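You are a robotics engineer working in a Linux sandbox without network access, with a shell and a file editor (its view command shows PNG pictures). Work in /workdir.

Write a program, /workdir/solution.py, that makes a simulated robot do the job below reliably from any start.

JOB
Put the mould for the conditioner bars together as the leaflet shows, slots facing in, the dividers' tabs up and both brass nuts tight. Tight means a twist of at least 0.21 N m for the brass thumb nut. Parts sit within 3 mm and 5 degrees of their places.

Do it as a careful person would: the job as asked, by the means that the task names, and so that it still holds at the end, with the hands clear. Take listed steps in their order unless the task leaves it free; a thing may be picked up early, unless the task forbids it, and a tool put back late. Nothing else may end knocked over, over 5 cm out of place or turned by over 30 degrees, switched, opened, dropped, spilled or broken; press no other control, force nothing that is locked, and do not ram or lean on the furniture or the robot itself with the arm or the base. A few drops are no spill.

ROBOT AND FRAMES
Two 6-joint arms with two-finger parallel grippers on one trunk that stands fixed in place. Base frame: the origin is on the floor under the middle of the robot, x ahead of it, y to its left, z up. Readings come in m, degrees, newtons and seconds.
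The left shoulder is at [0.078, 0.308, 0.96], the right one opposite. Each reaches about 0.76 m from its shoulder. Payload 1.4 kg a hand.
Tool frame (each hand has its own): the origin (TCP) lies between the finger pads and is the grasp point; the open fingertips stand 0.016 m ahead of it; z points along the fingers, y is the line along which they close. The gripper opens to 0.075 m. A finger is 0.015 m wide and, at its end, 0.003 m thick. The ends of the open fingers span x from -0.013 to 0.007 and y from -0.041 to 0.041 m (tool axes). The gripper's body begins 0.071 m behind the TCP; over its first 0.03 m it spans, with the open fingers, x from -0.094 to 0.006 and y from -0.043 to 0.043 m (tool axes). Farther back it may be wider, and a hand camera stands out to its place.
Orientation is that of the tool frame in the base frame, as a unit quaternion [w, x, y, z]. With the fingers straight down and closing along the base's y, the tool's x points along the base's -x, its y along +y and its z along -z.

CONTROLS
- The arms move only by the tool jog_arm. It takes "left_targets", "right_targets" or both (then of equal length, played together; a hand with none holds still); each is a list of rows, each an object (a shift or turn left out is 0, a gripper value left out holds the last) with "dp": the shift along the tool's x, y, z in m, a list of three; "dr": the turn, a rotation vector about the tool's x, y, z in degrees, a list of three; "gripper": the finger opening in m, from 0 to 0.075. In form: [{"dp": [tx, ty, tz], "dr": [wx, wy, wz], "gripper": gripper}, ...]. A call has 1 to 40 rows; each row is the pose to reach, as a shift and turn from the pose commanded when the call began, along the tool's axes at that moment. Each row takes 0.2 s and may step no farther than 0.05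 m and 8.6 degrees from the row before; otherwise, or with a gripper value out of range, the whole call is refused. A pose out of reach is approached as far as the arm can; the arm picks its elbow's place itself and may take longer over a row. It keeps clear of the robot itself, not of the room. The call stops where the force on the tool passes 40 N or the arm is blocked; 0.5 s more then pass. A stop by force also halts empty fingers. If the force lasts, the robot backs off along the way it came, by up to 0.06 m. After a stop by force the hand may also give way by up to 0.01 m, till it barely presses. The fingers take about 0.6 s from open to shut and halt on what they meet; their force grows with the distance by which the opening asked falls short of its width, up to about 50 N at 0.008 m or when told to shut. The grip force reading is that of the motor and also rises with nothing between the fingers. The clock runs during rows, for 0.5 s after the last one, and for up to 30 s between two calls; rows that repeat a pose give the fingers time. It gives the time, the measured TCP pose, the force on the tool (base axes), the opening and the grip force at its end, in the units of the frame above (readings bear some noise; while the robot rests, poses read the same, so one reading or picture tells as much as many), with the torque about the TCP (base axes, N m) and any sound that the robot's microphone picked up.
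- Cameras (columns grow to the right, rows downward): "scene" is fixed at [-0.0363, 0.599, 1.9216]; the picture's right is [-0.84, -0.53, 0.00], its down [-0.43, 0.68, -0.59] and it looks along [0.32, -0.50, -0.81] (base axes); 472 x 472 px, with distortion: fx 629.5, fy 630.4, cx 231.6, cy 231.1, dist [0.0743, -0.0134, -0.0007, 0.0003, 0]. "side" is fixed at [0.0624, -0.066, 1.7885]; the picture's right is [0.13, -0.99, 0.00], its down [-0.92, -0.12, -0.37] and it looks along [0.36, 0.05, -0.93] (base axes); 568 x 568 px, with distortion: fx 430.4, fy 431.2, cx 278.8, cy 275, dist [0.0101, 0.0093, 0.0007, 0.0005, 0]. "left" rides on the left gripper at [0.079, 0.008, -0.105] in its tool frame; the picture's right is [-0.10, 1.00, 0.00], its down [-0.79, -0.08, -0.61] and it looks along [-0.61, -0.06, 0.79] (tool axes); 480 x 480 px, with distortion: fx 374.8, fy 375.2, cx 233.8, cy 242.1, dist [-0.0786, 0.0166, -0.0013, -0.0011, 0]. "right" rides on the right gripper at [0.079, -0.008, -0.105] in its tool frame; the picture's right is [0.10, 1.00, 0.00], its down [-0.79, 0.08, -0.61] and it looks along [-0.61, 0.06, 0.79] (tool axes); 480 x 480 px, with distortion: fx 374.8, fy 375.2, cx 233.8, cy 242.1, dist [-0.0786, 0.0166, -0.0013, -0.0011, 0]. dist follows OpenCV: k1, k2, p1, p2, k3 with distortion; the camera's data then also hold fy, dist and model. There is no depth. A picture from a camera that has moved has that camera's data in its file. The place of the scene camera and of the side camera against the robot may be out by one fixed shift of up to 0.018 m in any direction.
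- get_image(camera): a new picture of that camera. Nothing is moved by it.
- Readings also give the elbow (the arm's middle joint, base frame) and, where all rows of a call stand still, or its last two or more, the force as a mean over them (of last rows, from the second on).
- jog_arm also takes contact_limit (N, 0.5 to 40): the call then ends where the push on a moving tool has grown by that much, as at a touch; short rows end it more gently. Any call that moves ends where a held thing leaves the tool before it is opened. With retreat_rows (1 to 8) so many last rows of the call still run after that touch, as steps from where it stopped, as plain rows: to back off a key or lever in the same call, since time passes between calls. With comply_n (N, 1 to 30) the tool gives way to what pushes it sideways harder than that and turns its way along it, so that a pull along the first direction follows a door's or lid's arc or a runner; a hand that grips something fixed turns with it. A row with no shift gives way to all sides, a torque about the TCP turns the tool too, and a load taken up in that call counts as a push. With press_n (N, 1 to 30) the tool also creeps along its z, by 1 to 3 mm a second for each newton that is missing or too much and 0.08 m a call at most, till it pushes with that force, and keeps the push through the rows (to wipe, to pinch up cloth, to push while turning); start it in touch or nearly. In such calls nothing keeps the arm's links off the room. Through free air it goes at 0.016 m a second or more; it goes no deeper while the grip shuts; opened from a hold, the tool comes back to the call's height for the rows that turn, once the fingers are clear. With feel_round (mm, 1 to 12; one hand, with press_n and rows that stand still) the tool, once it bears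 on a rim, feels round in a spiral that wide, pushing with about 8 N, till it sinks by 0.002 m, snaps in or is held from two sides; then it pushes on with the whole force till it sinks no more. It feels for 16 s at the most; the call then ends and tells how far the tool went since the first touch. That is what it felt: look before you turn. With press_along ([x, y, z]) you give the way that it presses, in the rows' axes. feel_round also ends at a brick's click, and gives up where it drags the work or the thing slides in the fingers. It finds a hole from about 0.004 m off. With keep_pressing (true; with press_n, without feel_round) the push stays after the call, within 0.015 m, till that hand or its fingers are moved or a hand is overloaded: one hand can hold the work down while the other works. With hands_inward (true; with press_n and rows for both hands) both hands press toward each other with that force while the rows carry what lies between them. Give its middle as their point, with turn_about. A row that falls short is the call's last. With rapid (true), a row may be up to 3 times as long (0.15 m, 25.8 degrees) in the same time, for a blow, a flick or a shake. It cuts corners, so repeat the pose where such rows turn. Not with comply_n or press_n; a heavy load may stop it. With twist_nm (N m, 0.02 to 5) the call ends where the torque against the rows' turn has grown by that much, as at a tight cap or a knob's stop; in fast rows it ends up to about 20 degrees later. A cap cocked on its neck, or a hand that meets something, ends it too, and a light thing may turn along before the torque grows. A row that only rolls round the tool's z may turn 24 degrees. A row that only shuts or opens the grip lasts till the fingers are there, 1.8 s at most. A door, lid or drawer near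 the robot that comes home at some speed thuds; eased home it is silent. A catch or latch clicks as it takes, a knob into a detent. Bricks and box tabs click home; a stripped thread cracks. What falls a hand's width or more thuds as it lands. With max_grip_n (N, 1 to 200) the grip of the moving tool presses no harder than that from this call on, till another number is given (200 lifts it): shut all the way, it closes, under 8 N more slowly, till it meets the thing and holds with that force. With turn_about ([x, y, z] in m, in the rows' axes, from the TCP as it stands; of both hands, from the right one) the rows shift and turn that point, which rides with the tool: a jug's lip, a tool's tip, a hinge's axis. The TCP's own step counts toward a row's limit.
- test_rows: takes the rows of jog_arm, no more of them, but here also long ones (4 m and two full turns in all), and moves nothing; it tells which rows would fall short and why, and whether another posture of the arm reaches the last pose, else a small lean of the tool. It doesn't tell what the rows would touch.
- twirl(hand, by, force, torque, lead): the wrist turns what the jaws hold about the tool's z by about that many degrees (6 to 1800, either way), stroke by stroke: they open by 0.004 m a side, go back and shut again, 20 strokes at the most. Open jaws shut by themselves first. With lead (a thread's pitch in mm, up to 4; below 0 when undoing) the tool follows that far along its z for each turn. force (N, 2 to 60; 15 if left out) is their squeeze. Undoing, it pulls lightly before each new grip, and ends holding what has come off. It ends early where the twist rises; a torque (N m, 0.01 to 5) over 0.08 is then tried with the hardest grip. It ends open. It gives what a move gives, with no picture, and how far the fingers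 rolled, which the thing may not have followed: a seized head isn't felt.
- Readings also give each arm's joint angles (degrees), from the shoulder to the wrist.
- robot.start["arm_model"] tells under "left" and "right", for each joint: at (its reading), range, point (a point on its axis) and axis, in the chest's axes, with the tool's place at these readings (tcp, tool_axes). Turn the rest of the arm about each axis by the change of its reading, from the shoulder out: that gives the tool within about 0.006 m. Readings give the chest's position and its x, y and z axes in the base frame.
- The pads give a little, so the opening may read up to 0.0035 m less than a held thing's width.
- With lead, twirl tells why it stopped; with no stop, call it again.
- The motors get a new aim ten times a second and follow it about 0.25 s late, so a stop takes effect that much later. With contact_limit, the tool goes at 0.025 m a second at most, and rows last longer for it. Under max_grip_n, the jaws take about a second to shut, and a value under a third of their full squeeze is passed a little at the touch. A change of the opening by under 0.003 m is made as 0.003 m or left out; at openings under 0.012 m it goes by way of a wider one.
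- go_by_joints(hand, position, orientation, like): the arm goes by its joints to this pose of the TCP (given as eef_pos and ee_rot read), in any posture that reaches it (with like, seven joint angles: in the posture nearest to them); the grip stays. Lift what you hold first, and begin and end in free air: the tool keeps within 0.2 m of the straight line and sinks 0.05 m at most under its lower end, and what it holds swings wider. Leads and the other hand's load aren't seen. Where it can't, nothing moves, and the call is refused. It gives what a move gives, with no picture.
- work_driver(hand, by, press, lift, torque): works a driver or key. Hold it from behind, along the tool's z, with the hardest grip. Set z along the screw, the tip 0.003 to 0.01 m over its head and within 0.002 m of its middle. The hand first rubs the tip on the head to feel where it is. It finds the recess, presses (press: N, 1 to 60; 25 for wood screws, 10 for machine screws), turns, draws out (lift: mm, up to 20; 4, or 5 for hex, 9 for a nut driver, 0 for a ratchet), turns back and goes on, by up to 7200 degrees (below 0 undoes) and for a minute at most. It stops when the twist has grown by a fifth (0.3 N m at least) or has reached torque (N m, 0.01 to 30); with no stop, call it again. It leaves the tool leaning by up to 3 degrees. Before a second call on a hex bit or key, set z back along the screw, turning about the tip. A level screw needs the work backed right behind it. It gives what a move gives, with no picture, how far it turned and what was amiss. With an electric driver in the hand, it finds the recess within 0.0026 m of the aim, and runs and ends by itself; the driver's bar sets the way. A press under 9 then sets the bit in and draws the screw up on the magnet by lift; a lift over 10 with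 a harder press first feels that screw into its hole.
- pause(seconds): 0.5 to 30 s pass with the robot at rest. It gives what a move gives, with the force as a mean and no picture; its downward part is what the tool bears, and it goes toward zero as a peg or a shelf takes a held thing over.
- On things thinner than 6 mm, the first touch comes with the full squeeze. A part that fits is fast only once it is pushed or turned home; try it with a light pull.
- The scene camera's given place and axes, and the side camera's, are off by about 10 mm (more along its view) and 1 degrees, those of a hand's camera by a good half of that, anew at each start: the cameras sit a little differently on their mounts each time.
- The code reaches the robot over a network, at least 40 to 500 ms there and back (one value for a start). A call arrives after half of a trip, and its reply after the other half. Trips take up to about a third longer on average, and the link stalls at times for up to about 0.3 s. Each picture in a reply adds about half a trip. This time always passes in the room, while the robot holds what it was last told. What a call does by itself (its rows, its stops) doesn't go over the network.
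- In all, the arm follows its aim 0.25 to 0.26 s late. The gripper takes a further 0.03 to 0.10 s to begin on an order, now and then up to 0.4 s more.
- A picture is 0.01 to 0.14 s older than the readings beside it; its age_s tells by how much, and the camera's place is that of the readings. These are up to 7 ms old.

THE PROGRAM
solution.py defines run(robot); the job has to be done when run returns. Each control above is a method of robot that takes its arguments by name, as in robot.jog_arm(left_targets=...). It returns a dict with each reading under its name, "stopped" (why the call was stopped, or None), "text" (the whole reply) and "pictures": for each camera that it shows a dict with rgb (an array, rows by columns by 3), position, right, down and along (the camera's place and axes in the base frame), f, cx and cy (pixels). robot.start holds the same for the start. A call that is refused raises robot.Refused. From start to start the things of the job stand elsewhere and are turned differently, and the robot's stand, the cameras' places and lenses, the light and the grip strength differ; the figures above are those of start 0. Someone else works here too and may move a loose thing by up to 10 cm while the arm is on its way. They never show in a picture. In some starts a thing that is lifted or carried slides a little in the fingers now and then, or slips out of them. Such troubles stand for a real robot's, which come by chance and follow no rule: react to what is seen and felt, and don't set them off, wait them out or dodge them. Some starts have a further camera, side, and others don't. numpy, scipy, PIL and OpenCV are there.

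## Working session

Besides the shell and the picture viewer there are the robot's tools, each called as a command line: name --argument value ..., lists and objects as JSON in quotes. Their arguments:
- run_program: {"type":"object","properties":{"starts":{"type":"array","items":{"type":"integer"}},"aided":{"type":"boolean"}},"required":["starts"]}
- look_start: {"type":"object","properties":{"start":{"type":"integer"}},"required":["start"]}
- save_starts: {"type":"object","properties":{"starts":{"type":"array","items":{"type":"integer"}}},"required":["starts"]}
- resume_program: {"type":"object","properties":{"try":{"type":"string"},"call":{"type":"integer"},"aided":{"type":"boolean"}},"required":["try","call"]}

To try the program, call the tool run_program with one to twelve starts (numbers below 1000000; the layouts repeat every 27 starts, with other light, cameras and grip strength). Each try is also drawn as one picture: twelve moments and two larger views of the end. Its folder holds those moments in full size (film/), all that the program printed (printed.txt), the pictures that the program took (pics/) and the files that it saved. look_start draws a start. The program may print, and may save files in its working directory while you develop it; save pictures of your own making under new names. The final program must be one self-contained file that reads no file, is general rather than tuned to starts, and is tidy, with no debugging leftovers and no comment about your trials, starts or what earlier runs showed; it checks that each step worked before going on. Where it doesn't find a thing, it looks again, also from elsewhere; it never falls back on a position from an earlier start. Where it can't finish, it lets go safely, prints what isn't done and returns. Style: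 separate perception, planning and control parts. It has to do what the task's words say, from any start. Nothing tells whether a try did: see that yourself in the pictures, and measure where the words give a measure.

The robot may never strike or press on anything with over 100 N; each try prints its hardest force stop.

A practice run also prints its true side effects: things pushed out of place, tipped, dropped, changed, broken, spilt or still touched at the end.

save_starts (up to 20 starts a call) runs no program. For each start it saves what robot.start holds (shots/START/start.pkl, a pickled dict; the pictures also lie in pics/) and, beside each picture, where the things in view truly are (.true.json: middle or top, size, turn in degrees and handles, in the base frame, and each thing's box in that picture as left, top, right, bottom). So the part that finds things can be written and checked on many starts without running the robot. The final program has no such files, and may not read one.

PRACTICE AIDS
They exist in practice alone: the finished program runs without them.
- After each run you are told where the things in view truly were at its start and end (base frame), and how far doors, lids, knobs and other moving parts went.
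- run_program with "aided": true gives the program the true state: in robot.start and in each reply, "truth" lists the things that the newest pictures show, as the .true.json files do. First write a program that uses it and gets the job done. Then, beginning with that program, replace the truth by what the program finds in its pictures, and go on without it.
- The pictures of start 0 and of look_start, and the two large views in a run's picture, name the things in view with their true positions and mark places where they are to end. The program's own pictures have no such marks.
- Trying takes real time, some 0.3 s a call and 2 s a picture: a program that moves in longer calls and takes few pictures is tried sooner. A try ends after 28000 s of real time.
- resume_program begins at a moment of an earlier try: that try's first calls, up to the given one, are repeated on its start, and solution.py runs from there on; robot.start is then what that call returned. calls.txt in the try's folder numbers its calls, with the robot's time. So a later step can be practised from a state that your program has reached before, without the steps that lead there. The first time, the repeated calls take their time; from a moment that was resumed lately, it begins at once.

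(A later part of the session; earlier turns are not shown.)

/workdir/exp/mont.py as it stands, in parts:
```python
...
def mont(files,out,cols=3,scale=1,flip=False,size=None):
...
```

run_program --starts '[3,8,13,14,17,25]' --aided true

```text
start 3: the program ran to its end; ended at 36 s after 42 calls; force stops 0; side effects: none; picture: runs/006_start3/film.png
truly, at the start (base frame, m): mould base middle [0.598, -0.169, 0.787], turned -102.0 degrees; slotted side middle [0.663, 0.175, 0.775], turned -86.0 degrees; end wall middle [0.636, -0.412, 0.771], turned -87.0 degrees; clamp bar middle [0.418, 0.031, 0.754], turned 100.0 degrees; slotted side middle [0.598, 0.17, 0.775], turned -86.0 degrees; end wall middle [0.639, -0.482, 0.771], turned -87.0 degrees; clamp bar middle [0.47, 0.135, 0.757], turned 90.0 degrees; pink divider middle [0.489, -0.379, 0.783], turned -87.0 degrees; pink divider middle [0.492, -0.429, 0.783], turned -87.0 degrees; pink divider middle [0.494, -0.479, 0.783], turned -87.0 degrees; pink divider middle [0.496, -0.529, 0.783], turned -87.0 degrees; pink divider middle [0.499, -0.579, 0.783], turned -87.0 degrees; brass thumb nut middle [0.555, 0.257, 0.758], turned -98.0 degrees; brass thumb nut middle [0.738, 0.219, 0.75], turned 21.0 degrees; folded teal t-shirt middle [0.603, 0.546, 0.769], turned -89.0 degrees; folded grey t-shirt middle [0.62, 0.551, 0.749], turned -91.0 degrees
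truly, at the end (base frame, m): mould base middle [0.598, -0.169, 0.787], turned -102.0 degrees; slotted side middle [0.663, 0.175, 0.775], turned -86.0 degrees; end wall middle [0.636, -0.412, 0.771], turned -87.0 degrees; clamp bar middle [0.418, 0.031, 0.754], turned 100.0 degrees; slotted side middle [0.598, 0.17, 0.775], turned -86.0 degrees; end wall middle [0.639, -0.482, 0.771], turned -87.0 degrees; clamp bar middle [0.47, 0.135, 0.757], turned 90.0 degrees; pink divider middle [0.489, -0.379, 0.783], turned -87.0 degrees; pink divider middle [0.492, -0.429, 0.783], turned -87.0 degrees; pink divider middle [0.494, -0.479, 0.783], turned -87.0 degrees; pink divider middle [0.496, -0.529, 0.783], turned -87.0 degrees; pink divider middle [0.499, -0.579, 0.783], turned -87.0 degrees; brass thumb nut middle [0.555, 0.257, 0.758], turned -98.0 degrees; brass thumb nut middle [0.738, 0.219, 0.75], turned 21.0 degrees; parts board middle [0.554, -0.476, 0.751], turned -87.0 degrees; folded teal t-shirt middle [0.603, 0.546, 0.769], turned -89.0 degrees
eg [-0.16 -0.93 -0.97] F [-4.2  0.8 -2.6] M [0.08, -0.06, -0.01] w 0.0751 0.1 q [11.5, 40.0, 0.0, 51.1, 76.2, 88.1, -9.2] None
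go left t6.9 p [0.3004 0.1691 1.0024] err mm [ 0.4 -0.9  2.4] deg [-1.03  0.11 -1.78] F [ 0.6 -0.3  1.2] M [-0.03, 0.04, -0.02] w 0.0751 0.1 q [26.0, 9.6, 0.0, 89.1, 81.0, 89.0, 12.3] None
go left t8.6 p [0.3991 0.0272 0.9599] err mm [-0.9 -2.8 -0.1] deg [-0.94  0.04  0.86] F [-3.4  2.4 -2.5] M [-0.07, -0.03, 0.04] w 0.0751 0.0 q [37.9, 46.2, 0.0, 43.7, 84.7, 90.0, 8.8] None
go left t10.1 p [0.38   0.0471 0.9636] err mm [ 0.  -2.9 -6.4] deg [0.15 0.33 4.24] F [ 3.1 -3.6  1.6] M [-0.03, 0.0, 0.02] w 0.0751 0.0 q [42.1, 41.4, 0.0, 51.9, 87.0, 89.9, -38.6] None
refused it found no way there; nothing moved
go left t15.8 p [0.4167 0.2245 0.9446] err mm [-3.3  4.5 -5.4] deg [ 0.3   1.53 -3.95] F [4.1 0.  1.3] M [0.01, 0.03, -0.03] w 0.0 45.9 q [6.5, 28.1, 0.0, 77.6, 75.9, 90.2, 52.5] None
go left t19.3 p [0.2624 0.3989 1.0009] err mm [ 2.4 -1.1  0.9] deg [ 0.46 -0.23  4.24] F [1.5 0.  0.6] M [0.01, 0.0, 0.01] w 0.0751 0.0 q [-22.2, -1.5, 0.0, 101.3, 79.8, 90.4, -18.0] None
go right t21.0 p [ 0.4283 -0.4934  0.9697] err mm [-1.7 -3.4 -0.3] deg [-0.84 -0.04  0.88] F [-5.3  1.8 -2.5] M [-0.05, -0.01, 0.01] w 0.0751 0.0 q [-25.6, 39.3, 0.0, 53.4, 82.6, 88.5, -26.4] None
go right t22.3 p [ 0.4955 -0.3412  0.9685] err mm [-4.5  8.8 -1.5] deg [-0.19  1.22  1.79] F [-3.1  1.6 -0.7] M [-0.07, 0.07, 0.06] w 0.0751 0.0 q [-4.8, 39.8, 0.0, 52.4, 78.2, 85.0, -26.1] None
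go right t24.0 p [ 0.3013 -0.2989  1.0009] err mm [1.3 1.1 0.9] deg [1.01 0.22 0.86] F [ 1.  -0.9  1. ] M [-0.01, 0.06, 0.03] w 0.0751 0.0 q [1.6, 3.0, 0.0, 96.8, 80.4, 89.0, -11.3] None
go right t25.5 p [ 0.3948 -0.0917  0.9582] err mm [-5.2  3.3 -1.8] deg [0.24 0.41 2.1 ] F [-3.6 -0.9 -1.5] M [0.02, -0.02, 0.07] w 0.0751 0.0 q [31.8, 33.8, 0.0, 65.0, 76.4, 89.6, -0.3] None
go right t27.0 p [ 0.3784 -0.1767  0.9688] err mm [-1.6  3.3 -1.2] deg [ 0.17  0.15 -4.24] F [2.9 1.8 1.3] M [0.0, 0.02, 0.0] w 0.0751 0.1 q [27.0, 20.7, 0.0, 82.5, 76.8, 89.7, -53.8] None
refused it found no way there; nothing moved
go right t32.8 p [ 0.4117 -0.3546  0.9516] err mm [-8.3 -4.6  1.6] deg [-0.62  0.29  4.2 ] F [-3.9  0.2 -0.5] M [-0.06, 0.04, 0.06] w 0.0 46.3 q [-12.4, 27.0, 0.0, 77.4, 75.6, 90.7, 33.4] None
go right t36.4 p [ 0.2619 -0.3998  1.004 ] err mm [1.9 0.2 4. ] deg [-0.92 -0.92 -4.24] F [-0.1  0.4  1. ] M [-0.03, 0.0, -0.01] w 0.0749 0.1 q [-22.4, -2.0, 0.0, 101.0, 79.9, 90.6, -18.2] None

start 8: the program ran to its end; ended at 56 s after 42 calls; force stops 0; side effects: none; picture: runs/006_start8/film.png
truly, at the start (base frame, m): mould base middle [0.562, -0.072, 0.787], turned 23.0 degrees; slotted side middle [0.664, 0.336, 0.775], turned -87.0 degrees; end wall middle [0.644, -0.347, 0.771], turned -96.0 degrees; clamp bar middle [0.415, 0.367, 0.754], turned 48.0 degrees; slotted side middle [0.607, 0.233, 0.775], turned 86.0 degrees; end wall middle [0.637, -0.417, 0.771], turned -96.0 degrees; clamp bar middle [0.515, 0.248, 0.757], turned -5.0 degrees; pink divider middle [0.504, -0.293, 0.783], turned -96.0 degrees; pink divider middle [0.499, -0.343, 0.783], turned -96.0 degrees; pink divider middle [0.494, -0.393, 0.783], turned -96.0 degrees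; pink divider middle [0.489, -0.442, 0.783], turned -96.0 degrees; pink divider middle [0.484, -0.492, 0.783], turned -96.0 degrees; brass thumb nut middle [0.446, 0.238, 0.758], turned -12.0 degrees; brass thumb nut middle [0.386, 0.108, 0.753], turned -24.0 degrees; parts board middle [0.554, -0.398, 0.751], turned -96.0 degrees; parts board middle [0.548, 0.247, 0.744], turned -92.0 degrees
truly, at the end (base frame, m): mould base middle [0.562, -0.072, 0.787], turned 23.0 degrees; slotted side middle [0.664, 0.336, 0.775], turned -87.0 degrees; end wall middle [0.644, -0.347, 0.771], turned -96.0 degrees; clamp bar middle [0.415, 0.367, 0.754], turned 48.0 degrees; slotted side middle [0.607, 0.233, 0.775], turned 86.0 degrees; end wall middle [0.637, -0.417, 0.771], turned -96.0 degrees; clamp bar middle [0.515, 0.248, 0.757], turned -5.0 degrees; pink divider middle [0.504, -0.293, 0.783], turned -96.0 degrees; pink divider middle [0.499, -0.343, 0.783], turned -96.0 degrees; pink divider middle [0.494, -0.393, 0.783], turned -96.0 degrees; pink divider middle [0.489, -0.442, 0.783], turned -96.0 degrees; pink divider middle [0.484, -0.492, 0.783], turned -96.0 degrees; brass thumb nut middle [0.446, 0.238, 0.758], turned -12.0 degrees; brass thumb nut middle [0.386, 0.108, 0.753], turned -24.0 degrees; parts board middle [0.554, -0.398, 0.751], turned -96.0 degrees; parts board middle [0.548, 0.247, 0.744], turned -92.0 degrees
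 -0.44 -0.52] F [-4.9 -0.4 -2.7] M [0.09, -0.07, 0.03] w 0.0751 0.1 q [11.6, 40.8, 0.0, 50.7, 76.1, 88.0, -8.7] None
go left t11.6 p [0.3012 0.1675 1.0033] err mm [ 1.2 -2.5  3.3] deg [-1.15  0.01 -1.78] F [ 1.3 -0.2  0.1] M [-0.04, 0.01, -0.04] w 0.0751 0.0 q [26.2, 9.8, 0.0, 88.5, 81.2, 89.0, 12.4] None
go left t14.2 p [0.4006 0.0254 0.9573] err mm [ 0.6 -4.6 -2.7] deg [-1.42 -0.43  0.71] F [-4.4  2.9 -2.1] M [-0.09, -0.07, 0.02] w 0.0751 0.1 q [38.0, 45.9, 0.0, 44.8, 83.2, 90.0, 8.8] None
go left t16.7 p [0.386  0.0408 0.9611] err mm [ 6.  -9.2 -8.9] deg [-1.25 -1.19  4.24] F [ 2.7 -2.8  1.5] M [-0.09, -0.11, 0.0] w 0.0751 0.1 q [42.2, 41.4, 0.0, 52.2, 84.7, 89.9, -38.6] None
refused it found no way there; nothing moved
go left t25.1 p [0.4161 0.2247 0.9445] err mm [-3.9  4.7 -5.5] deg [ 0.41  1.83 -4.1 ] F [ 4.3 -0.5  0.2] M [0.02, 0.05, -0.01] w 0.0 41.0 q [6.6, 28.2, 0.0, 77.5, 76.1, 90.3, 52.4] None
go left t29.9 p [0.2623 0.3996 1.0014] err mm [ 2.3 -0.4  1.4] deg [ 0.57 -0.23  4.24] F [0.5 0.1 0.8] M [0.02, -0.01, 0.04] w 0.0747 0.0 q [-22.3, -1.5, 0.0, 101.2, 79.8, 90.5, -18.2] None
go right t32.5 p [ 0.4281 -0.4926  0.9702] err mm [-1.9 -2.6  0.2] deg [-0.61 -0.04  0.78] F [-5.5  1.  -2. ] M [-0.01, 0.0, 0.03] w 0.0751 0.1 q [-25.6, 39.3, 0.0, 53.3, 82.7, 88.4, -26.3] None
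go right t34.8 p [ 0.4948 -0.3414  0.9704] err mm [-5.2  8.6  0.4] deg [-0.14  0.99  1.67] F [-4.8  2.3 -2.2] M [-0.06, 0.04, 0.05] w 0.0751 0.1 q [-4.9, 39.5, 0.0, 52.5, 78.2, 84.9, -26.0] None
go right t37.5 p [ 0.3017 -0.299   1.0007] err mm [1.7 1.  0.7] deg [1.25 0.13 1.21] F [ 0.7 -0.1  1.2] M [0.02, 0.0, 0.03] w 0.0751 0.1 q [1.6, 3.0, 0.0, 96.8, 80.4, 88.8, -11.6] None
go right t40.1 p [ 0.3963 -0.0917  0.9582] err mm [-3.7  3.3 -1.8] deg [0.17 0.28 1.84] F [-2.9 -1.  -2.1] M [-0.02, -0.02, 0.03] w 0.0751 0.1 q [31.7, 34.0, 0.0, 64.7, 76.4, 89.7, -0.2] None
go right t42.6 p [ 0.3788 -0.1766  0.9686] err mm [-1.2  3.4 -1.4] deg [ 0.17  0.15 -4.24] F [1.9 1.9 1.5] M [0.0, -0.01, -0.03] w 0.0751 0.0 q [27.1, 20.9, 0.0, 82.3, 76.9, 89.8, -53.7] None
refused it found no way there; nothing moved
go right t51.4 p [ 0.4139 -0.3547  0.9512] err mm [-6.1 -4.7  1.2] deg [-0.36  0.04  4.2 ] F [-2.6  0.4 -1.2] M [-0.06, -0.02, 0.04] w 0.0 41.2 q [-12.5, 27.4, 0.0, 77.0, 75.5, 90.4, 33.3] None
go right t56.1 p [ 0.2622 -0.3992  1.0041] err mm [2.2 0.8 4.1] deg [-0.69 -0.8  -4.36] F [ 0.6 -0.1  0.6] M [0.01, 0.06, 0.0] w 0.0747 0.1 q [-22.4, -2.0, 0.0, 100.9, 80.0, 90.4, -18.0] None

start 13: the program ran to its end; ended at 33 s after 42 calls; force stops 0; side effects: none; picture: runs/006_start13/film.png
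truly, at the start (base frame, m): mould base middle [0.457, -0.065, 0.787], turned 26.0 degrees; slotted side middle [0.617, 0.198, 0.751], turned -84.0 degrees; end wall middle [0.516, -0.316, 0.771], turned -77.0 degrees; clamp bar middle [0.401, 0.33, 0.757], turned -100.0 degrees; slotted side middle [0.47, 0.227, 0.775], turned -94.0 degrees; end wall middle [0.532, -0.385, 0.771], turned -77.0 degrees; clamp bar middle [0.351, 0.25, 0.757], turned -94.0 degrees; pink divider middle [0.366, -0.309, 0.783], turned -77.0 degrees; pink divider middle [0.377, -0.358, 0.783], turned -77.0 degrees; pink divider middle [0.388, -0.407, 0.783], turned -77.0 degrees; pink divider middle [0.399, -0.455, 0.783], turned -77.0 degrees; pink divider middle [0.41, -0.504, 0.783], turned -77.0 degrees; brass thumb nut middle [0.35, 0.084, 0.75], turned -143.0 degrees; brass thumb nut middle [0.512, 0.134, 0.758], turned -148.0 degrees; parts board middle [0.42, 0.231, 0.744], turned -94.0 degrees; parts board middle [0.447, -0.393, 0.751], turned -77.0 degrees
truly, at the end (base frame, m): mould base middle [0.457, -0.065, 0.787], turned 26.0 degrees; slotted side middle [0.617, 0.198, 0.751], turned -84.0 degrees; end wall middle [0.516, -0.316, 0.771], turned -77.0 degrees; clamp bar middle [0.401, 0.33, 0.757], turned -100.0 degrees; slotted side middle [0.47, 0.227, 0.775], turned -94.0 degrees; end wall middle [0.532, -0.385, 0.771], turned -77.0 degrees; clamp bar middle [0.351, 0.25, 0.757], turned -94.0 degrees; pink divider middle [0.366, -0.309, 0.783], turned -77.0 degrees; pink divider middle [0.377, -0.358, 0.783], turned -77.0 degrees; pink divider middle [0.388, -0.407, 0.783], turned -77.0 degrees; pink divider middle [0.399, -0.455, 0.783], turned -77.0 degrees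; pink divider middle [0.41, -0.504, 0.783], turned -77.0 degrees; brass thumb nut middle [0.35, 0.084, 0.75], turned -143.0 degrees; brass thumb nut middle [0.512, 0.134, 0.758], turned -148.0 degrees; parts board middle [0.447, -0.393, 0.751], turned -77.0 degrees; parts board middle [0.42, 0.231, 0.744], turned -94.0 degrees
  2.9] deg [-0.16 -0.93 -0.97] F [-5.3 -0.2 -1.4] M [0.07, -0.03, -0.02] w 0.075 0.1 q [11.5, 40.2, 0.0, 50.8, 76.2, 88.1, -9.3] None
go left t7.1 p [0.3017 0.1686 1.0017] err mm [ 1.7 -1.4  1.7] deg [-1.03  0.11 -1.67] F [ 1.4 -0.1  0.9] M [-0.04, -0.01, -0.03] w 0.075 0.1 q [26.0, 9.9, 0.0, 88.9, 80.9, 89.0, 12.3] None
go left t8.6 p [0.3991 0.0266 0.961 ] err mm [-0.9 -3.4  1. ] deg [-1.25 -0.23  0.86] F [-4.4  2.1 -2. ] M [-0.08, -0.02, 0.0] w 0.075 0.0 q [37.9, 45.8, 0.0, 44.1, 84.2, 89.9, 8.9] None
go left t9.8 p [0.3798 0.0464 0.9628] err mm [-0.2 -3.6 -7.2] deg [0.15 0.17 4.33] F [ 3.8 -3.   1.9] M [-0.04, -0.06, 0.01] w 0.075 0.2 q [42.2, 41.4, 0.0, 52.0, 86.8, 89.9, -38.5] None
refused it found no way there; nothing moved
go left t15.0 p [0.4162 0.2237 0.9457] err mm [-3.8  3.7 -4.3] deg [ 0.35  1.68 -3.95] F [ 3.6 -0.1  1.4] M [0.01, 0.06, -0.03] w 0.0 38.7 q [6.7, 28.2, 0.0, 77.4, 76.2, 90.1, 52.7] None
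go left t18.3 p [0.2635 0.399  1.0021] err mm [ 3.5 -1.   2.1] deg [ 0.57 -0.69  4.13] F [ 0.8 -0.1  0.9] M [0.05, -0.02, 0.0] w 0.075 0.1 q [-22.2, -1.6, 0.0, 101.0, 79.7, 90.3, -18.1] None
go right t19.7 p [ 0.4293 -0.493   0.9704] err mm [-0.7 -3.   0.4] deg [-0.95 -0.27  0.65] F [-3.5  0.9 -1.8] M [-0.02, -0.02, 0.0] w 0.075 0.1 q [-25.5, 39.1, 0.0, 53.5, 82.2, 88.6, -26.1] None
go right t20.9 p [ 0.4951 -0.3411  0.9709] err mm [-4.9  8.9  0.9] deg [-0.09  0.89  1.45] F [-4.7  1.4 -2.5] M [-0.12, 0.02, 0.02] w 0.075 0.1 q [-4.9, 39.4, 0.0, 52.6, 78.1, 84.9, -25.8] None
go right t22.4 p [ 0.3004 -0.2994  1.001 ] err mm [0.4 0.6 1. ] deg [1.13 0.23 0.74] F [0.5 0.1 1.4] M [0.03, 0.0, 0.01] w 0.075 0.1 q [1.5, 2.8, 0.0, 96.9, 80.5, 88.8, -11.2] None
go right t23.7 p [ 0.3968 -0.0918  0.9587] err mm [-3.2  3.2 -1.3] deg [0.12 0.03 1.83] F [-4.5 -1.5 -1.7] M [-0.06, -0.03, 0.01] w 0.075 0.1 q [31.7, 33.9, 0.0, 64.7, 76.4, 89.9, -0.1] None
go right t25.0 p [ 0.3785 -0.1768  0.9686] err mm [-1.5  3.2 -1.4] deg [ 0.01  0.16 -4.08] F [2.7 1.1 1.5] M [0.01, 0.0, -0.03] w 0.075 0.0 q [27.0, 20.9, 0.0, 82.3, 77.0, 89.9, -53.9] None
refused it found no way there; nothing moved
go right t30.0 p [ 0.4137 -0.3528  0.9522] err mm [-6.3 -2.8  2.2] deg [-0.15 -0.06  3.99] F [-3.7  1.3 -1.8] M [0.05, 0.02, 0.02] w 0.0 38.7 q [-12.4, 27.3, 0.0, 77.0, 75.7, 90.1, 33.7] None
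go right t33.1 p [ 0.2621 -0.3982  1.004 ] err mm [2.1 1.8 4. ] deg [-0.57 -0.92 -3.9 ] F [-0.4 -0.1  1.6] M [-0.06, 0.04, 0.0] w 0.075 0.1 q [-22.3, -2.0, 0.0, 101.0, 80.1, 90.2, -18.3] None

start 14: the program ran to its end; ended at 46 s after 42 calls; force stops 0; side effects: none; picture: runs/006_start14/film.png
truly, at the start (base frame, m): mould base middle [0.518, -0.226, 0.787], turned -179.0 degrees; slotted side middle [0.671, 0.087, 0.775], turned 107.0 degrees; end wall middle [0.633, -0.469, 0.771], turned -94.0 degrees; clamp bar middle [0.479, 0.213, 0.754], turned 67.0 degrees; slotted side middle [0.396, 0.132, 0.755], turned 92.0 degrees; end wall middle [0.629, -0.539, 0.771], turned -94.0 degrees; clamp bar middle [0.428, -0.06, 0.754], turned 11.0 degrees; pink divider middle [0.491, -0.42, 0.783], turned -94.0 degrees; pink divider middle [0.488, -0.47, 0.783], turned -94.0 degrees; pink divider middle [0.485, -0.52, 0.783], turned -94.0 degrees; pink divider middle [0.482, -0.57, 0.783], turned -94.0 degrees; pink divider middle [0.479, -0.62, 0.783], turned -94.0 degrees; brass thumb nut middle [0.557, -0.017, 0.758], turned 147.0 degrees; brass thumb nut middle [0.507, 0.043, 0.758], turned 150.0 degrees; folded teal t-shirt middle [0.604, 0.496, 0.769], turned -89.0 degrees; folded grey t-shirt middle [0.621, 0.501, 0.749], turned -91.0 degrees
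truly, at the end (base frame, m): mould base middle [0.518, -0.226, 0.787], turned -179.0 degrees; slotted side middle [0.671, 0.087, 0.775], turned 107.0 degrees; end wall middle [0.633, -0.469, 0.771], turned -94.0 degrees; clamp bar middle [0.479, 0.213, 0.754], turned 67.0 degrees; slotted side middle [0.396, 0.132, 0.755], turned 92.0 degrees; end wall middle [0.629, -0.539, 0.771], turned -94.0 degrees; clamp bar middle [0.428, -0.06, 0.754], turned 11.0 degrees; pink divider middle [0.491, -0.42, 0.783], turned -94.0 degrees; pink divider middle [0.488, -0.47, 0.783], turned -94.0 degrees; pink divider middle [0.485, -0.52, 0.783], turned -94.0 degrees; pink divider middle [0.482, -0.57, 0.783], turned -94.0 degrees; pink divider middle [0.479, -0.62, 0.783], turned -94.0 degrees; brass thumb nut middle [0.557, -0.017, 0.758], turned 147.0 degrees; brass thumb nut middle [0.507, 0.043, 0.758], turned 150.0 degrees; parts board middle [0.545, -0.524, 0.751], turned -94.0 degrees; folded teal t-shirt middle [0.604, 0.496, 0.769], turned -89.0 degrees
 3. ] deg [-0.14 -0.82 -0.98] F [-4.6 -1.  -1.6] M [0.05, -0.06, -0.03] w 0.075 0.1 q [11.5, 40.3, 0.0, 50.6, 76.4, 87.9, -9.3] None
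go left t9.5 p [0.3011 0.1678 1.002 ] err mm [ 1.1 -2.2  2. ] deg [-1.04 -0.01 -1.89] F [0.5 0.1 1.3] M [-0.01, 0.0, -0.02] w 0.075 0.0 q [26.2, 9.8, 0.0, 88.9, 80.9, 89.0, 12.3] None
go left t11.6 p [0.3992 0.0261 0.9613] err mm [-0.8 -3.9  1.3] deg [-1.11 -0.16  0.72] F [-4.   2.5 -2.5] M [-0.04, -0.01, 0.04] w 0.075 0.0 q [38.0, 46.1, 0.0, 43.5, 84.7, 90.0, 8.8] None
go left t13.6 p [0.3804 0.0467 0.9629] err mm [ 0.4 -3.3 -7.1] deg [0.07 0.25 4.08] F [ 3.7 -4.2  1.7] M [0.0, 0.01, -0.03] w 0.075 0.0 q [42.2, 41.4, 0.0, 52.0, 86.8, 89.9, -38.7] None
refused it found no way there; nothing moved
go left t20.7 p [0.4168 0.2247 0.9442] err mm [-3.2  4.7 -5.8] deg [ 0.41  1.83 -4.1 ] F [ 3.7 -0.6  1.3] M [0.01, 0.0, -0.01] w 0.0 38.4 q [6.6, 28.3, 0.0, 77.5, 76.0, 90.3, 52.5] None
go left t25.0 p [0.2638 0.3995 1.0017] err mm [ 3.8 -0.5  1.7] deg [ 0.69 -0.57  4.36] F [1.3 1.  0.9] M [0.01, 0.01, 0.01] w 0.075 0.0 q [-22.2, -1.4, 0.0, 101.0, 79.7, 90.4, -17.9] None
go right t27.1 p [ 0.4283 -0.4922  0.9702] err mm [-1.7 -2.2  0.2] deg [-0.6  -0.16  0.66] F [-4.5  1.5 -2. ] M [-0.02, 0.0, 0.02] w 0.075 0.0 q [-25.6, 39.2, 0.0, 53.3, 82.6, 88.3, -26.2] None
go right t28.9 p [ 0.4952 -0.341   0.9691] err mm [-4.8  9.  -0.9] deg [-0.12  1.    1.56] F [-2.3  1.9 -1. ] M [-0.08, 0.07, 0.05] w 0.075 0.0 q [-4.8, 39.5, 0.0, 52.8, 77.9, 84.9, -25.9] None
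go right t31.2 p [ 0.302  -0.2993  1.0011] err mm [2.  0.7 1.1] deg [ 0.83 -0.26  0.97] F [ 1.  -0.5  0.2] M [0.01, 0.02, 0.02] w 0.075 0.0 q [1.7, 2.7, 0.0, 97.0, 80.1, 89.2, -11.4] None
go right t33.2 p [ 0.3957 -0.0917  0.9585] err mm [-4.3  3.3 -1.5] deg [0.13 0.39 1.95] F [-3.9 -0.8 -2. ] M [0.0, -0.04, 0.04] w 0.075 0.0 q [31.7, 34.1, 0.0, 64.4, 76.8, 89.7, -0.2] None
go right t35.1 p [ 0.3796 -0.1761  0.9688] err mm [-0.4  3.9 -1.2] deg [ 0.15 -0.17 -4.08] F [1.9 1.8 1.6] M [0.04, -0.01, -0.03] w 0.075 0.0 q [27.1, 20.9, 0.0, 82.3, 76.7, 89.9, -53.8] None
refused it found no way there; nothing moved
go right t42.0 p [ 0.4113 -0.3535  0.9518] err mm [-8.7 -3.5  1.8] deg [-0.06  0.41  3.95] F [-3.4  0.9 -1.3] M [-0.03, 0.03, 0.01] w 0.0 38.8 q [-12.5, 27.3, 0.0, 77.1, 76.1, 90.2, 33.6] None
go right t46.1 p [ 0.2632 -0.3988  1.0034] err mm [3.2 1.2 3.4] deg [-0.69 -0.92 -4.01] F [ 0.4 -0.2  0.1] M [-0.02, 0.01, -0.04] w 0.075 0.0 q [-22.2, -2.0, 0.0, 101.1, 79.7, 90.3, -18.2] None

start 17: the program ran to its end; ended at 36 s after 42 calls; force stops 0; side effects: none; picture: runs/006_start17/film.png
truly, at the start (base frame, m): mould base middle [0.508, -0.166, 0.787], turned -154.0 degrees; slotted side middle [0.613, 0.154, 0.775], turned -91.0 degrees; end wall middle [0.571, -0.384, 0.771], turned -91.0 degrees; clamp bar middle [0.35, 0.084, 0.757], turned 24.0 degrees; slotted side middle [0.537, 0.245, 0.775], turned 88.0 degrees; end wall middle [0.571, -0.454, 0.771], turned -91.0 degrees; clamp bar middle [0.453, 0.122, 0.757], turned 17.0 degrees; pink divider middle [0.427, -0.343, 0.783], turned -91.0 degrees; pink divider middle [0.426, -0.393, 0.783], turned -91.0 degrees; pink divider middle [0.426, -0.443, 0.783], turned -91.0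 degrees; pink divider middle [0.425, -0.493, 0.783], turned -91.0 degrees; pink divider middle [0.425, -0.543, 0.783], turned -91.0 degrees; brass thumb nut middle [0.661, 0.056, 0.752], turned 12.0 degrees; brass thumb nut middle [0.693, 0.157, 0.75], turned -13.0 degrees; folded teal t-shirt middle [0.554, 0.546, 0.769], turned -89.0 degrees; folded grey t-shirt middle [0.571, 0.551, 0.749], turned -91.0 degrees
truly, at the end (base frame, m): mould base middle [0.508, -0.166, 0.787], turned -154.0 degrees; slotted side middle [0.613, 0.154, 0.775], turned -91.0 degrees; end wall middle [0.571, -0.384, 0.771], turned -91.0 degrees; clamp bar middle [0.35, 0.084, 0.757], turned 24.0 degrees; slotted side middle [0.537, 0.245, 0.775], turned 88.0 degrees; end wall middle [0.571, -0.454, 0.771], turned -91.0 degrees; clamp bar middle [0.453, 0.122, 0.757], turned 17.0 degrees; pink divider middle [0.427, -0.343, 0.783], turned -91.0 degrees; pink divider middle [0.426, -0.393, 0.783], turned -91.0 degrees; pink divider middle [0.426, -0.443, 0.783], turned -91.0 degrees; pink divider middle [0.425, -0.493, 0.783], turned -91.0 degrees; pink divider middle [0.425, -0.543, 0.783], turned -91.0 degrees; brass thumb nut middle [0.661, 0.056, 0.752], turned 12.0 degrees; brass thumb nut middle [0.693, 0.157, 0.75], turned -13.0 degrees; parts board middle [0.486, -0.444, 0.751], turned -91.0 degrees; folded teal t-shirt middle [0.554, 0.546, 0.769], turned -89.0 degrees
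] deg [ 0.04 -0.84 -0.48] F [-4.7  0.3 -1.6] M [0.05, -0.06, 0.0] w 0.075 0.0 q [11.5, 40.7, 0.0, 50.1, 76.6, 88.2, -8.9] None
go left t7.0 p [0.3008 0.1678 1.0014] err mm [ 0.8 -2.2  1.4] deg [-0.79  0.2  -1.67] F [ 1.1 -0.4 -0.7] M [-0.01, 0.03, -0.03] w 0.075 0.1 q [26.2, 9.9, 0.0, 88.9, 81.0, 89.2, 12.5] None
go left t8.6 p [0.3999 0.0262 0.9611] err mm [-0.1 -3.8  1.1] deg [-1.14 -0.26  0.86] F [-3.8  3.2 -1.5] M [-0.05, -0.02, -0.03] w 0.075 0.1 q [37.9, 46.1, 0.0, 43.4, 84.5, 90.0, 8.9] None
go left t9.9 p [0.3797 0.0469 0.9633] err mm [-0.3 -3.1 -6.7] deg [0.15 0.17 4.33] F [ 3.  -2.8  2.1] M [-0.06, -0.02, 0.03] w 0.075 0.1 q [42.2, 41.3, 0.0, 52.1, 86.8, 89.9, -38.5] None
refused it found no way there; nothing moved
go left t15.4 p [0.4157 0.2235 0.9443] err mm [-4.3  3.5 -5.7] deg [ 0.15  1.84 -4.31] F [3.3 0.3 1. ] M [0.02, 0.03, -0.05] w 0.0 38.4 q [6.6, 28.3, 0.0, 77.5, 76.1, 90.0, 52.3] None
go left t19.7 p [0.2631 0.3975 1.0011] err mm [ 3.1 -2.5  1.1] deg [ 0.57 -0.57  4.36] F [1.  0.  0.7] M [0.0, -0.03, 0.03] w 0.075 0.1 q [-22.1, -1.7, 0.0, 101.3, 79.7, 90.3, -17.7] None
go right t21.2 p [ 0.4301 -0.4934  0.9693] err mm [ 0.1 -3.4 -0.7] deg [-0.83 -0.16  0.65] F [-4.1  1.1 -2.2] M [-0.03, -0.02, 0.05] w 0.075 0.2 q [-25.6, 39.7, 0.0, 52.8, 82.6, 88.4, -26.1] None
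go right t22.5 p [ 0.4947 -0.3404  0.9678] err mm [-5.3  9.6 -2.2] deg [-0.13  1.69  1.59] F [-2.1  2.6 -0.8] M [-0.14, 0.06, 0.04] w 0.075 0.0 q [-4.7, 40.2, 0.0, 52.0, 78.7, 85.0, -25.9] None
go right t24.1 p [ 0.3017 -0.2991  1.0015] err mm [1.7 0.9 1.5] deg [ 0.94 -0.13  1.21] F [ 0.6 -0.7  0.2] M [0.01, 0.02, 0.05] w 0.075 0.0 q [1.7, 2.8, 0.0, 96.8, 80.3, 89.1, -11.5] None
go right t25.6 p [ 0.3937 -0.0927  0.9571] err mm [-6.3  2.3 -2.9] deg [-0.11  0.44  1.83] F [-2.9 -0.9 -1.6] M [-0.05, -0.02, 0.06] w 0.075 0.2 q [31.8, 33.7, 0.0, 65.4, 76.4, 89.9, 0.0] None
go right t27.0 p [ 0.3793 -0.1767  0.9688] err mm [-0.7  3.3 -1.2] deg [-0.08 -0.08 -4.08] F [2.6 1.5 0.9] M [0.01, 0.01, -0.01] w 0.075 0.1 q [27.1, 20.8, 0.0, 82.3, 76.7, 90.0, -53.8] None
refused it found no way there; nothing moved
go right t32.3 p [ 0.4121 -0.3551  0.9519] err mm [-7.9 -5.1  1.9] deg [-0.37  0.3   3.84] F [-2.2  0.1 -1.5] M [0.0, 0.01, 0.01] w 0.0 38.9 q [-12.6, 27.3, 0.0, 77.1, 75.9, 90.4, 33.5] None
go right t35.9 p [ 0.2625 -0.3988  1.0037] err mm [2.5 1.2 3.7] deg [-0.8  -0.92 -4.13] F [ 0.  -0.3  0.7] M [0.01, 0.02, -0.01] w 0.0747 0.1 q [-22.2, -2.1, 0.0, 101.1, 79.8, 90.4, -18.1] None

start 25: the program ran to its end; ended at 32 s after 42 calls; force stops 0; side effects: none; picture: runs/006_start25/film.png
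truly, at the start (base frame, m): mould base middle [0.61, -0.008, 0.787], turned -27.0 degrees; slotted side middle [0.744, 0.262, 0.775], turned 84.0 degrees; end wall middle [0.665, -0.276, 0.771], turned -93.0 degrees; clamp bar middle [0.551, 0.177, 0.757], turned -103.0 degrees; slotted side middle [0.648, 0.279, 0.775], turned -87.0 degrees; end wall middle [0.661, -0.346, 0.771], turned -93.0 degrees; clamp bar middle [0.43, 0.243, 0.754], turned 3.0 degrees; pink divider middle [0.522, -0.228, 0.783], turned -93.0 degrees; pink divider middle [0.519, -0.278, 0.783], turned -93.0 degrees; pink divider middle [0.517, -0.328, 0.783], turned -93.0 degrees; pink divider middle [0.514, -0.378, 0.783], turned -93.0 degrees; pink divider middle [0.511, -0.428, 0.783], turned -93.0 degrees; brass thumb nut middle [0.523, 0.424, 0.754], turned 21.0 degrees; brass thumb nut middle [0.55, 0.272, 0.758], turned -1.0 degrees; parts board middle [0.577, -0.331, 0.751], turned -93.0 degrees; parts board middle [0.598, 0.276, 0.744], turned -87.0 degrees
truly, at the end (base frame, m): mould base middle [0.61, -0.008, 0.787], turned -27.0 degrees; slotted side middle [0.744, 0.262, 0.775], turned 84.0 degrees; end wall middle [0.665, -0.276, 0.771], turned -93.0 degrees; clamp bar middle [0.551, 0.177, 0.757], turned -103.0 degrees; slotted side middle [0.648, 0.279, 0.775], turned -87.0 degrees; end wall middle [0.661, -0.346, 0.771], turned -93.0 degrees; clamp bar middle [0.43, 0.243, 0.754], turned 3.0 degrees; pink divider middle [0.522, -0.228, 0.783], turned -93.0 degrees; pink divider middle [0.519, -0.278, 0.783], turned -93.0 degrees; pink divider middle [0.517, -0.328, 0.783], turned -93.0 degrees; pink divider middle [0.514, -0.378, 0.783], turned -93.0 degrees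; pink divider middle [0.511, -0.428, 0.783], turned -93.0 degrees; brass thumb nut middle [0.523, 0.424, 0.754], turned 21.0 degrees; brass thumb nut middle [0.55, 0.272, 0.758], turned -1.0 degrees; parts board middle [0.577, -0.331, 0.751], turned -93.0 degrees; parts board middle [0.598, 0.276, 0.744], turned -87.0 degrees
1.9] deg [-0.17 -0.82 -0.75] F [-3.5 -1.  -0.7] M [0.1, -0.05, 0.02] w 0.0749 0.0 q [11.5, 40.2, 0.0, 51.1, 76.1, 88.0, -9.1] None
go left t6.2 p [0.3014 0.1684 1.0019] err mm [ 1.4 -1.6  1.9] deg [-0.8   0.08 -1.89] F [1.  0.4 0.7] M [-0.03, 0.05, -0.01] w 0.0749 0.0 q [26.2, 9.9, 0.0, 88.8, 81.0, 89.2, 12.3] None
go left t7.7 p [0.3993 0.0276 0.9613] err mm [-0.7 -2.4  1.3] deg [-1.18 -0.37  0.97] F [-4.1  3.  -1.3] M [-0.06, 0.01, 0.07] w 0.0749 0.1 q [37.9, 45.5, 0.0, 44.5, 84.0, 90.1, 8.9] None
go left t8.9 p [0.3812 0.0467 0.9635] err mm [ 1.2 -3.3 -6.5] deg [0.24 0.09 4.24] F [ 4.  -2.8  1.7] M [-0.03, -0.03, 0.0] w 0.0749 0.1 q [42.1, 41.8, 0.0, 51.3, 87.2, 90.1, -38.7] None
refused it found no way there; nothing moved
go left t13.8 p [0.416  0.2241 0.9449] err mm [-4.   4.1 -5.1] deg [ 0.35  1.43 -4.2 ] F [4.8 0.  1. ] M [0.01, 0.02, -0.03] w 0.0 40.1 q [6.7, 27.9, 0.0, 77.8, 75.8, 90.2, 52.4] None
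go left t17.0 p [0.2641 0.3987 1.002 ] err mm [ 4.1 -1.3  2. ] deg [ 0.57 -0.46  4.36] F [-0.2  0.7  0.8] M [0.04, 0.0, 0.0] w 0.0749 0.0 q [-22.1, -1.3, 0.0, 100.8, 79.9, 90.4, -17.9] None
go right t18.4 p [ 0.4301 -0.4933  0.97  ] err mm [ 0.1 -3.3  0. ] deg [-0.95 -0.62  0.65] F [-5.2  1.6 -2.2] M [-0.06, 0.01, 0.05] w 0.0749 0.0 q [-25.5, 39.0, 0.0, 53.8, 81.8, 88.5, -26.1] None
go right t19.6 p [ 0.4941 -0.3409  0.9738] err mm [-5.9  9.1  3.8] deg [-0.16  0.64  1.43] F [-5.   2.2 -2.1] M [-0.14, 0.06, 0.03] w 0.0749 0.0 q [-4.8, 38.9, 0.0, 52.8, 78.1, 84.9, -25.7] None
go right t21.0 p [ 0.3004 -0.2999  1.0011] err mm [0.4 0.1 1.1] deg [0.77 0.31 0.74] F [ 0.8 -0.4  0.7] M [0.01, 0.04, 0.04] w 0.0749 0.0 q [1.5, 2.9, 0.0, 96.9, 80.6, 89.3, -11.3] None
go right t22.3 p [ 0.3965 -0.0918  0.958 ] err mm [-3.5  3.2 -2. ] deg [0.09 0.14 1.72] F [-3.5 -1.8 -1.4] M [0.04, -0.03, 0.06] w 0.0749 0.0 q [31.6, 34.1, 0.0, 64.5, 76.5, 89.8, -0.1] None
go right t23.6 p [ 0.3783 -0.1766  0.9695] err mm [-1.7  3.4 -0.5] deg [ 0.17  0.15 -4.01] F [2.1 2.  0.8] M [0.0, -0.01, -0.07] w 0.0749 0.1 q [27.1, 20.8, 0.0, 82.3, 77.0, 89.9, -53.9] None
refused it found no way there; nothing moved
go right t28.5 p [ 0.4125 -0.3546  0.9521] err mm [-7.5 -4.6  2.1] deg [-0.37  0.3   3.95] F [-4.6  0.4 -2.4] M [-0.05, 0.0, 0.03] w 0.0 40.0 q [-12.5, 27.3, 0.0, 77.0, 75.8, 90.4, 33.5] None
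go right t31.6 p [ 0.2625 -0.3978  1.0043] err mm [2.5 2.2 4.3] deg [-0.69 -0.8  -3.78] F [0.  0.9 0.5] M [-0.02, 0.01, -0.02] w 0.0749 0.1 q [-22.0, -2.0, 0.0, 100.9, 80.1, 90.4, -18.2] None
```

```bash
cd /workdir
python3 - <<'E'
import cv2,numpy as np,sys,pickle
sys.path.insert(0,'exp');from mont import mont
D=pickle.load(open('runs/006_start17/D.pkl','rb'))
mont([d['pic']['rgb'][::-1,::-1,::-1].copy() for d in D[2:]],'v/a.png',4,0.8)
E
```

```text
(no output)
```

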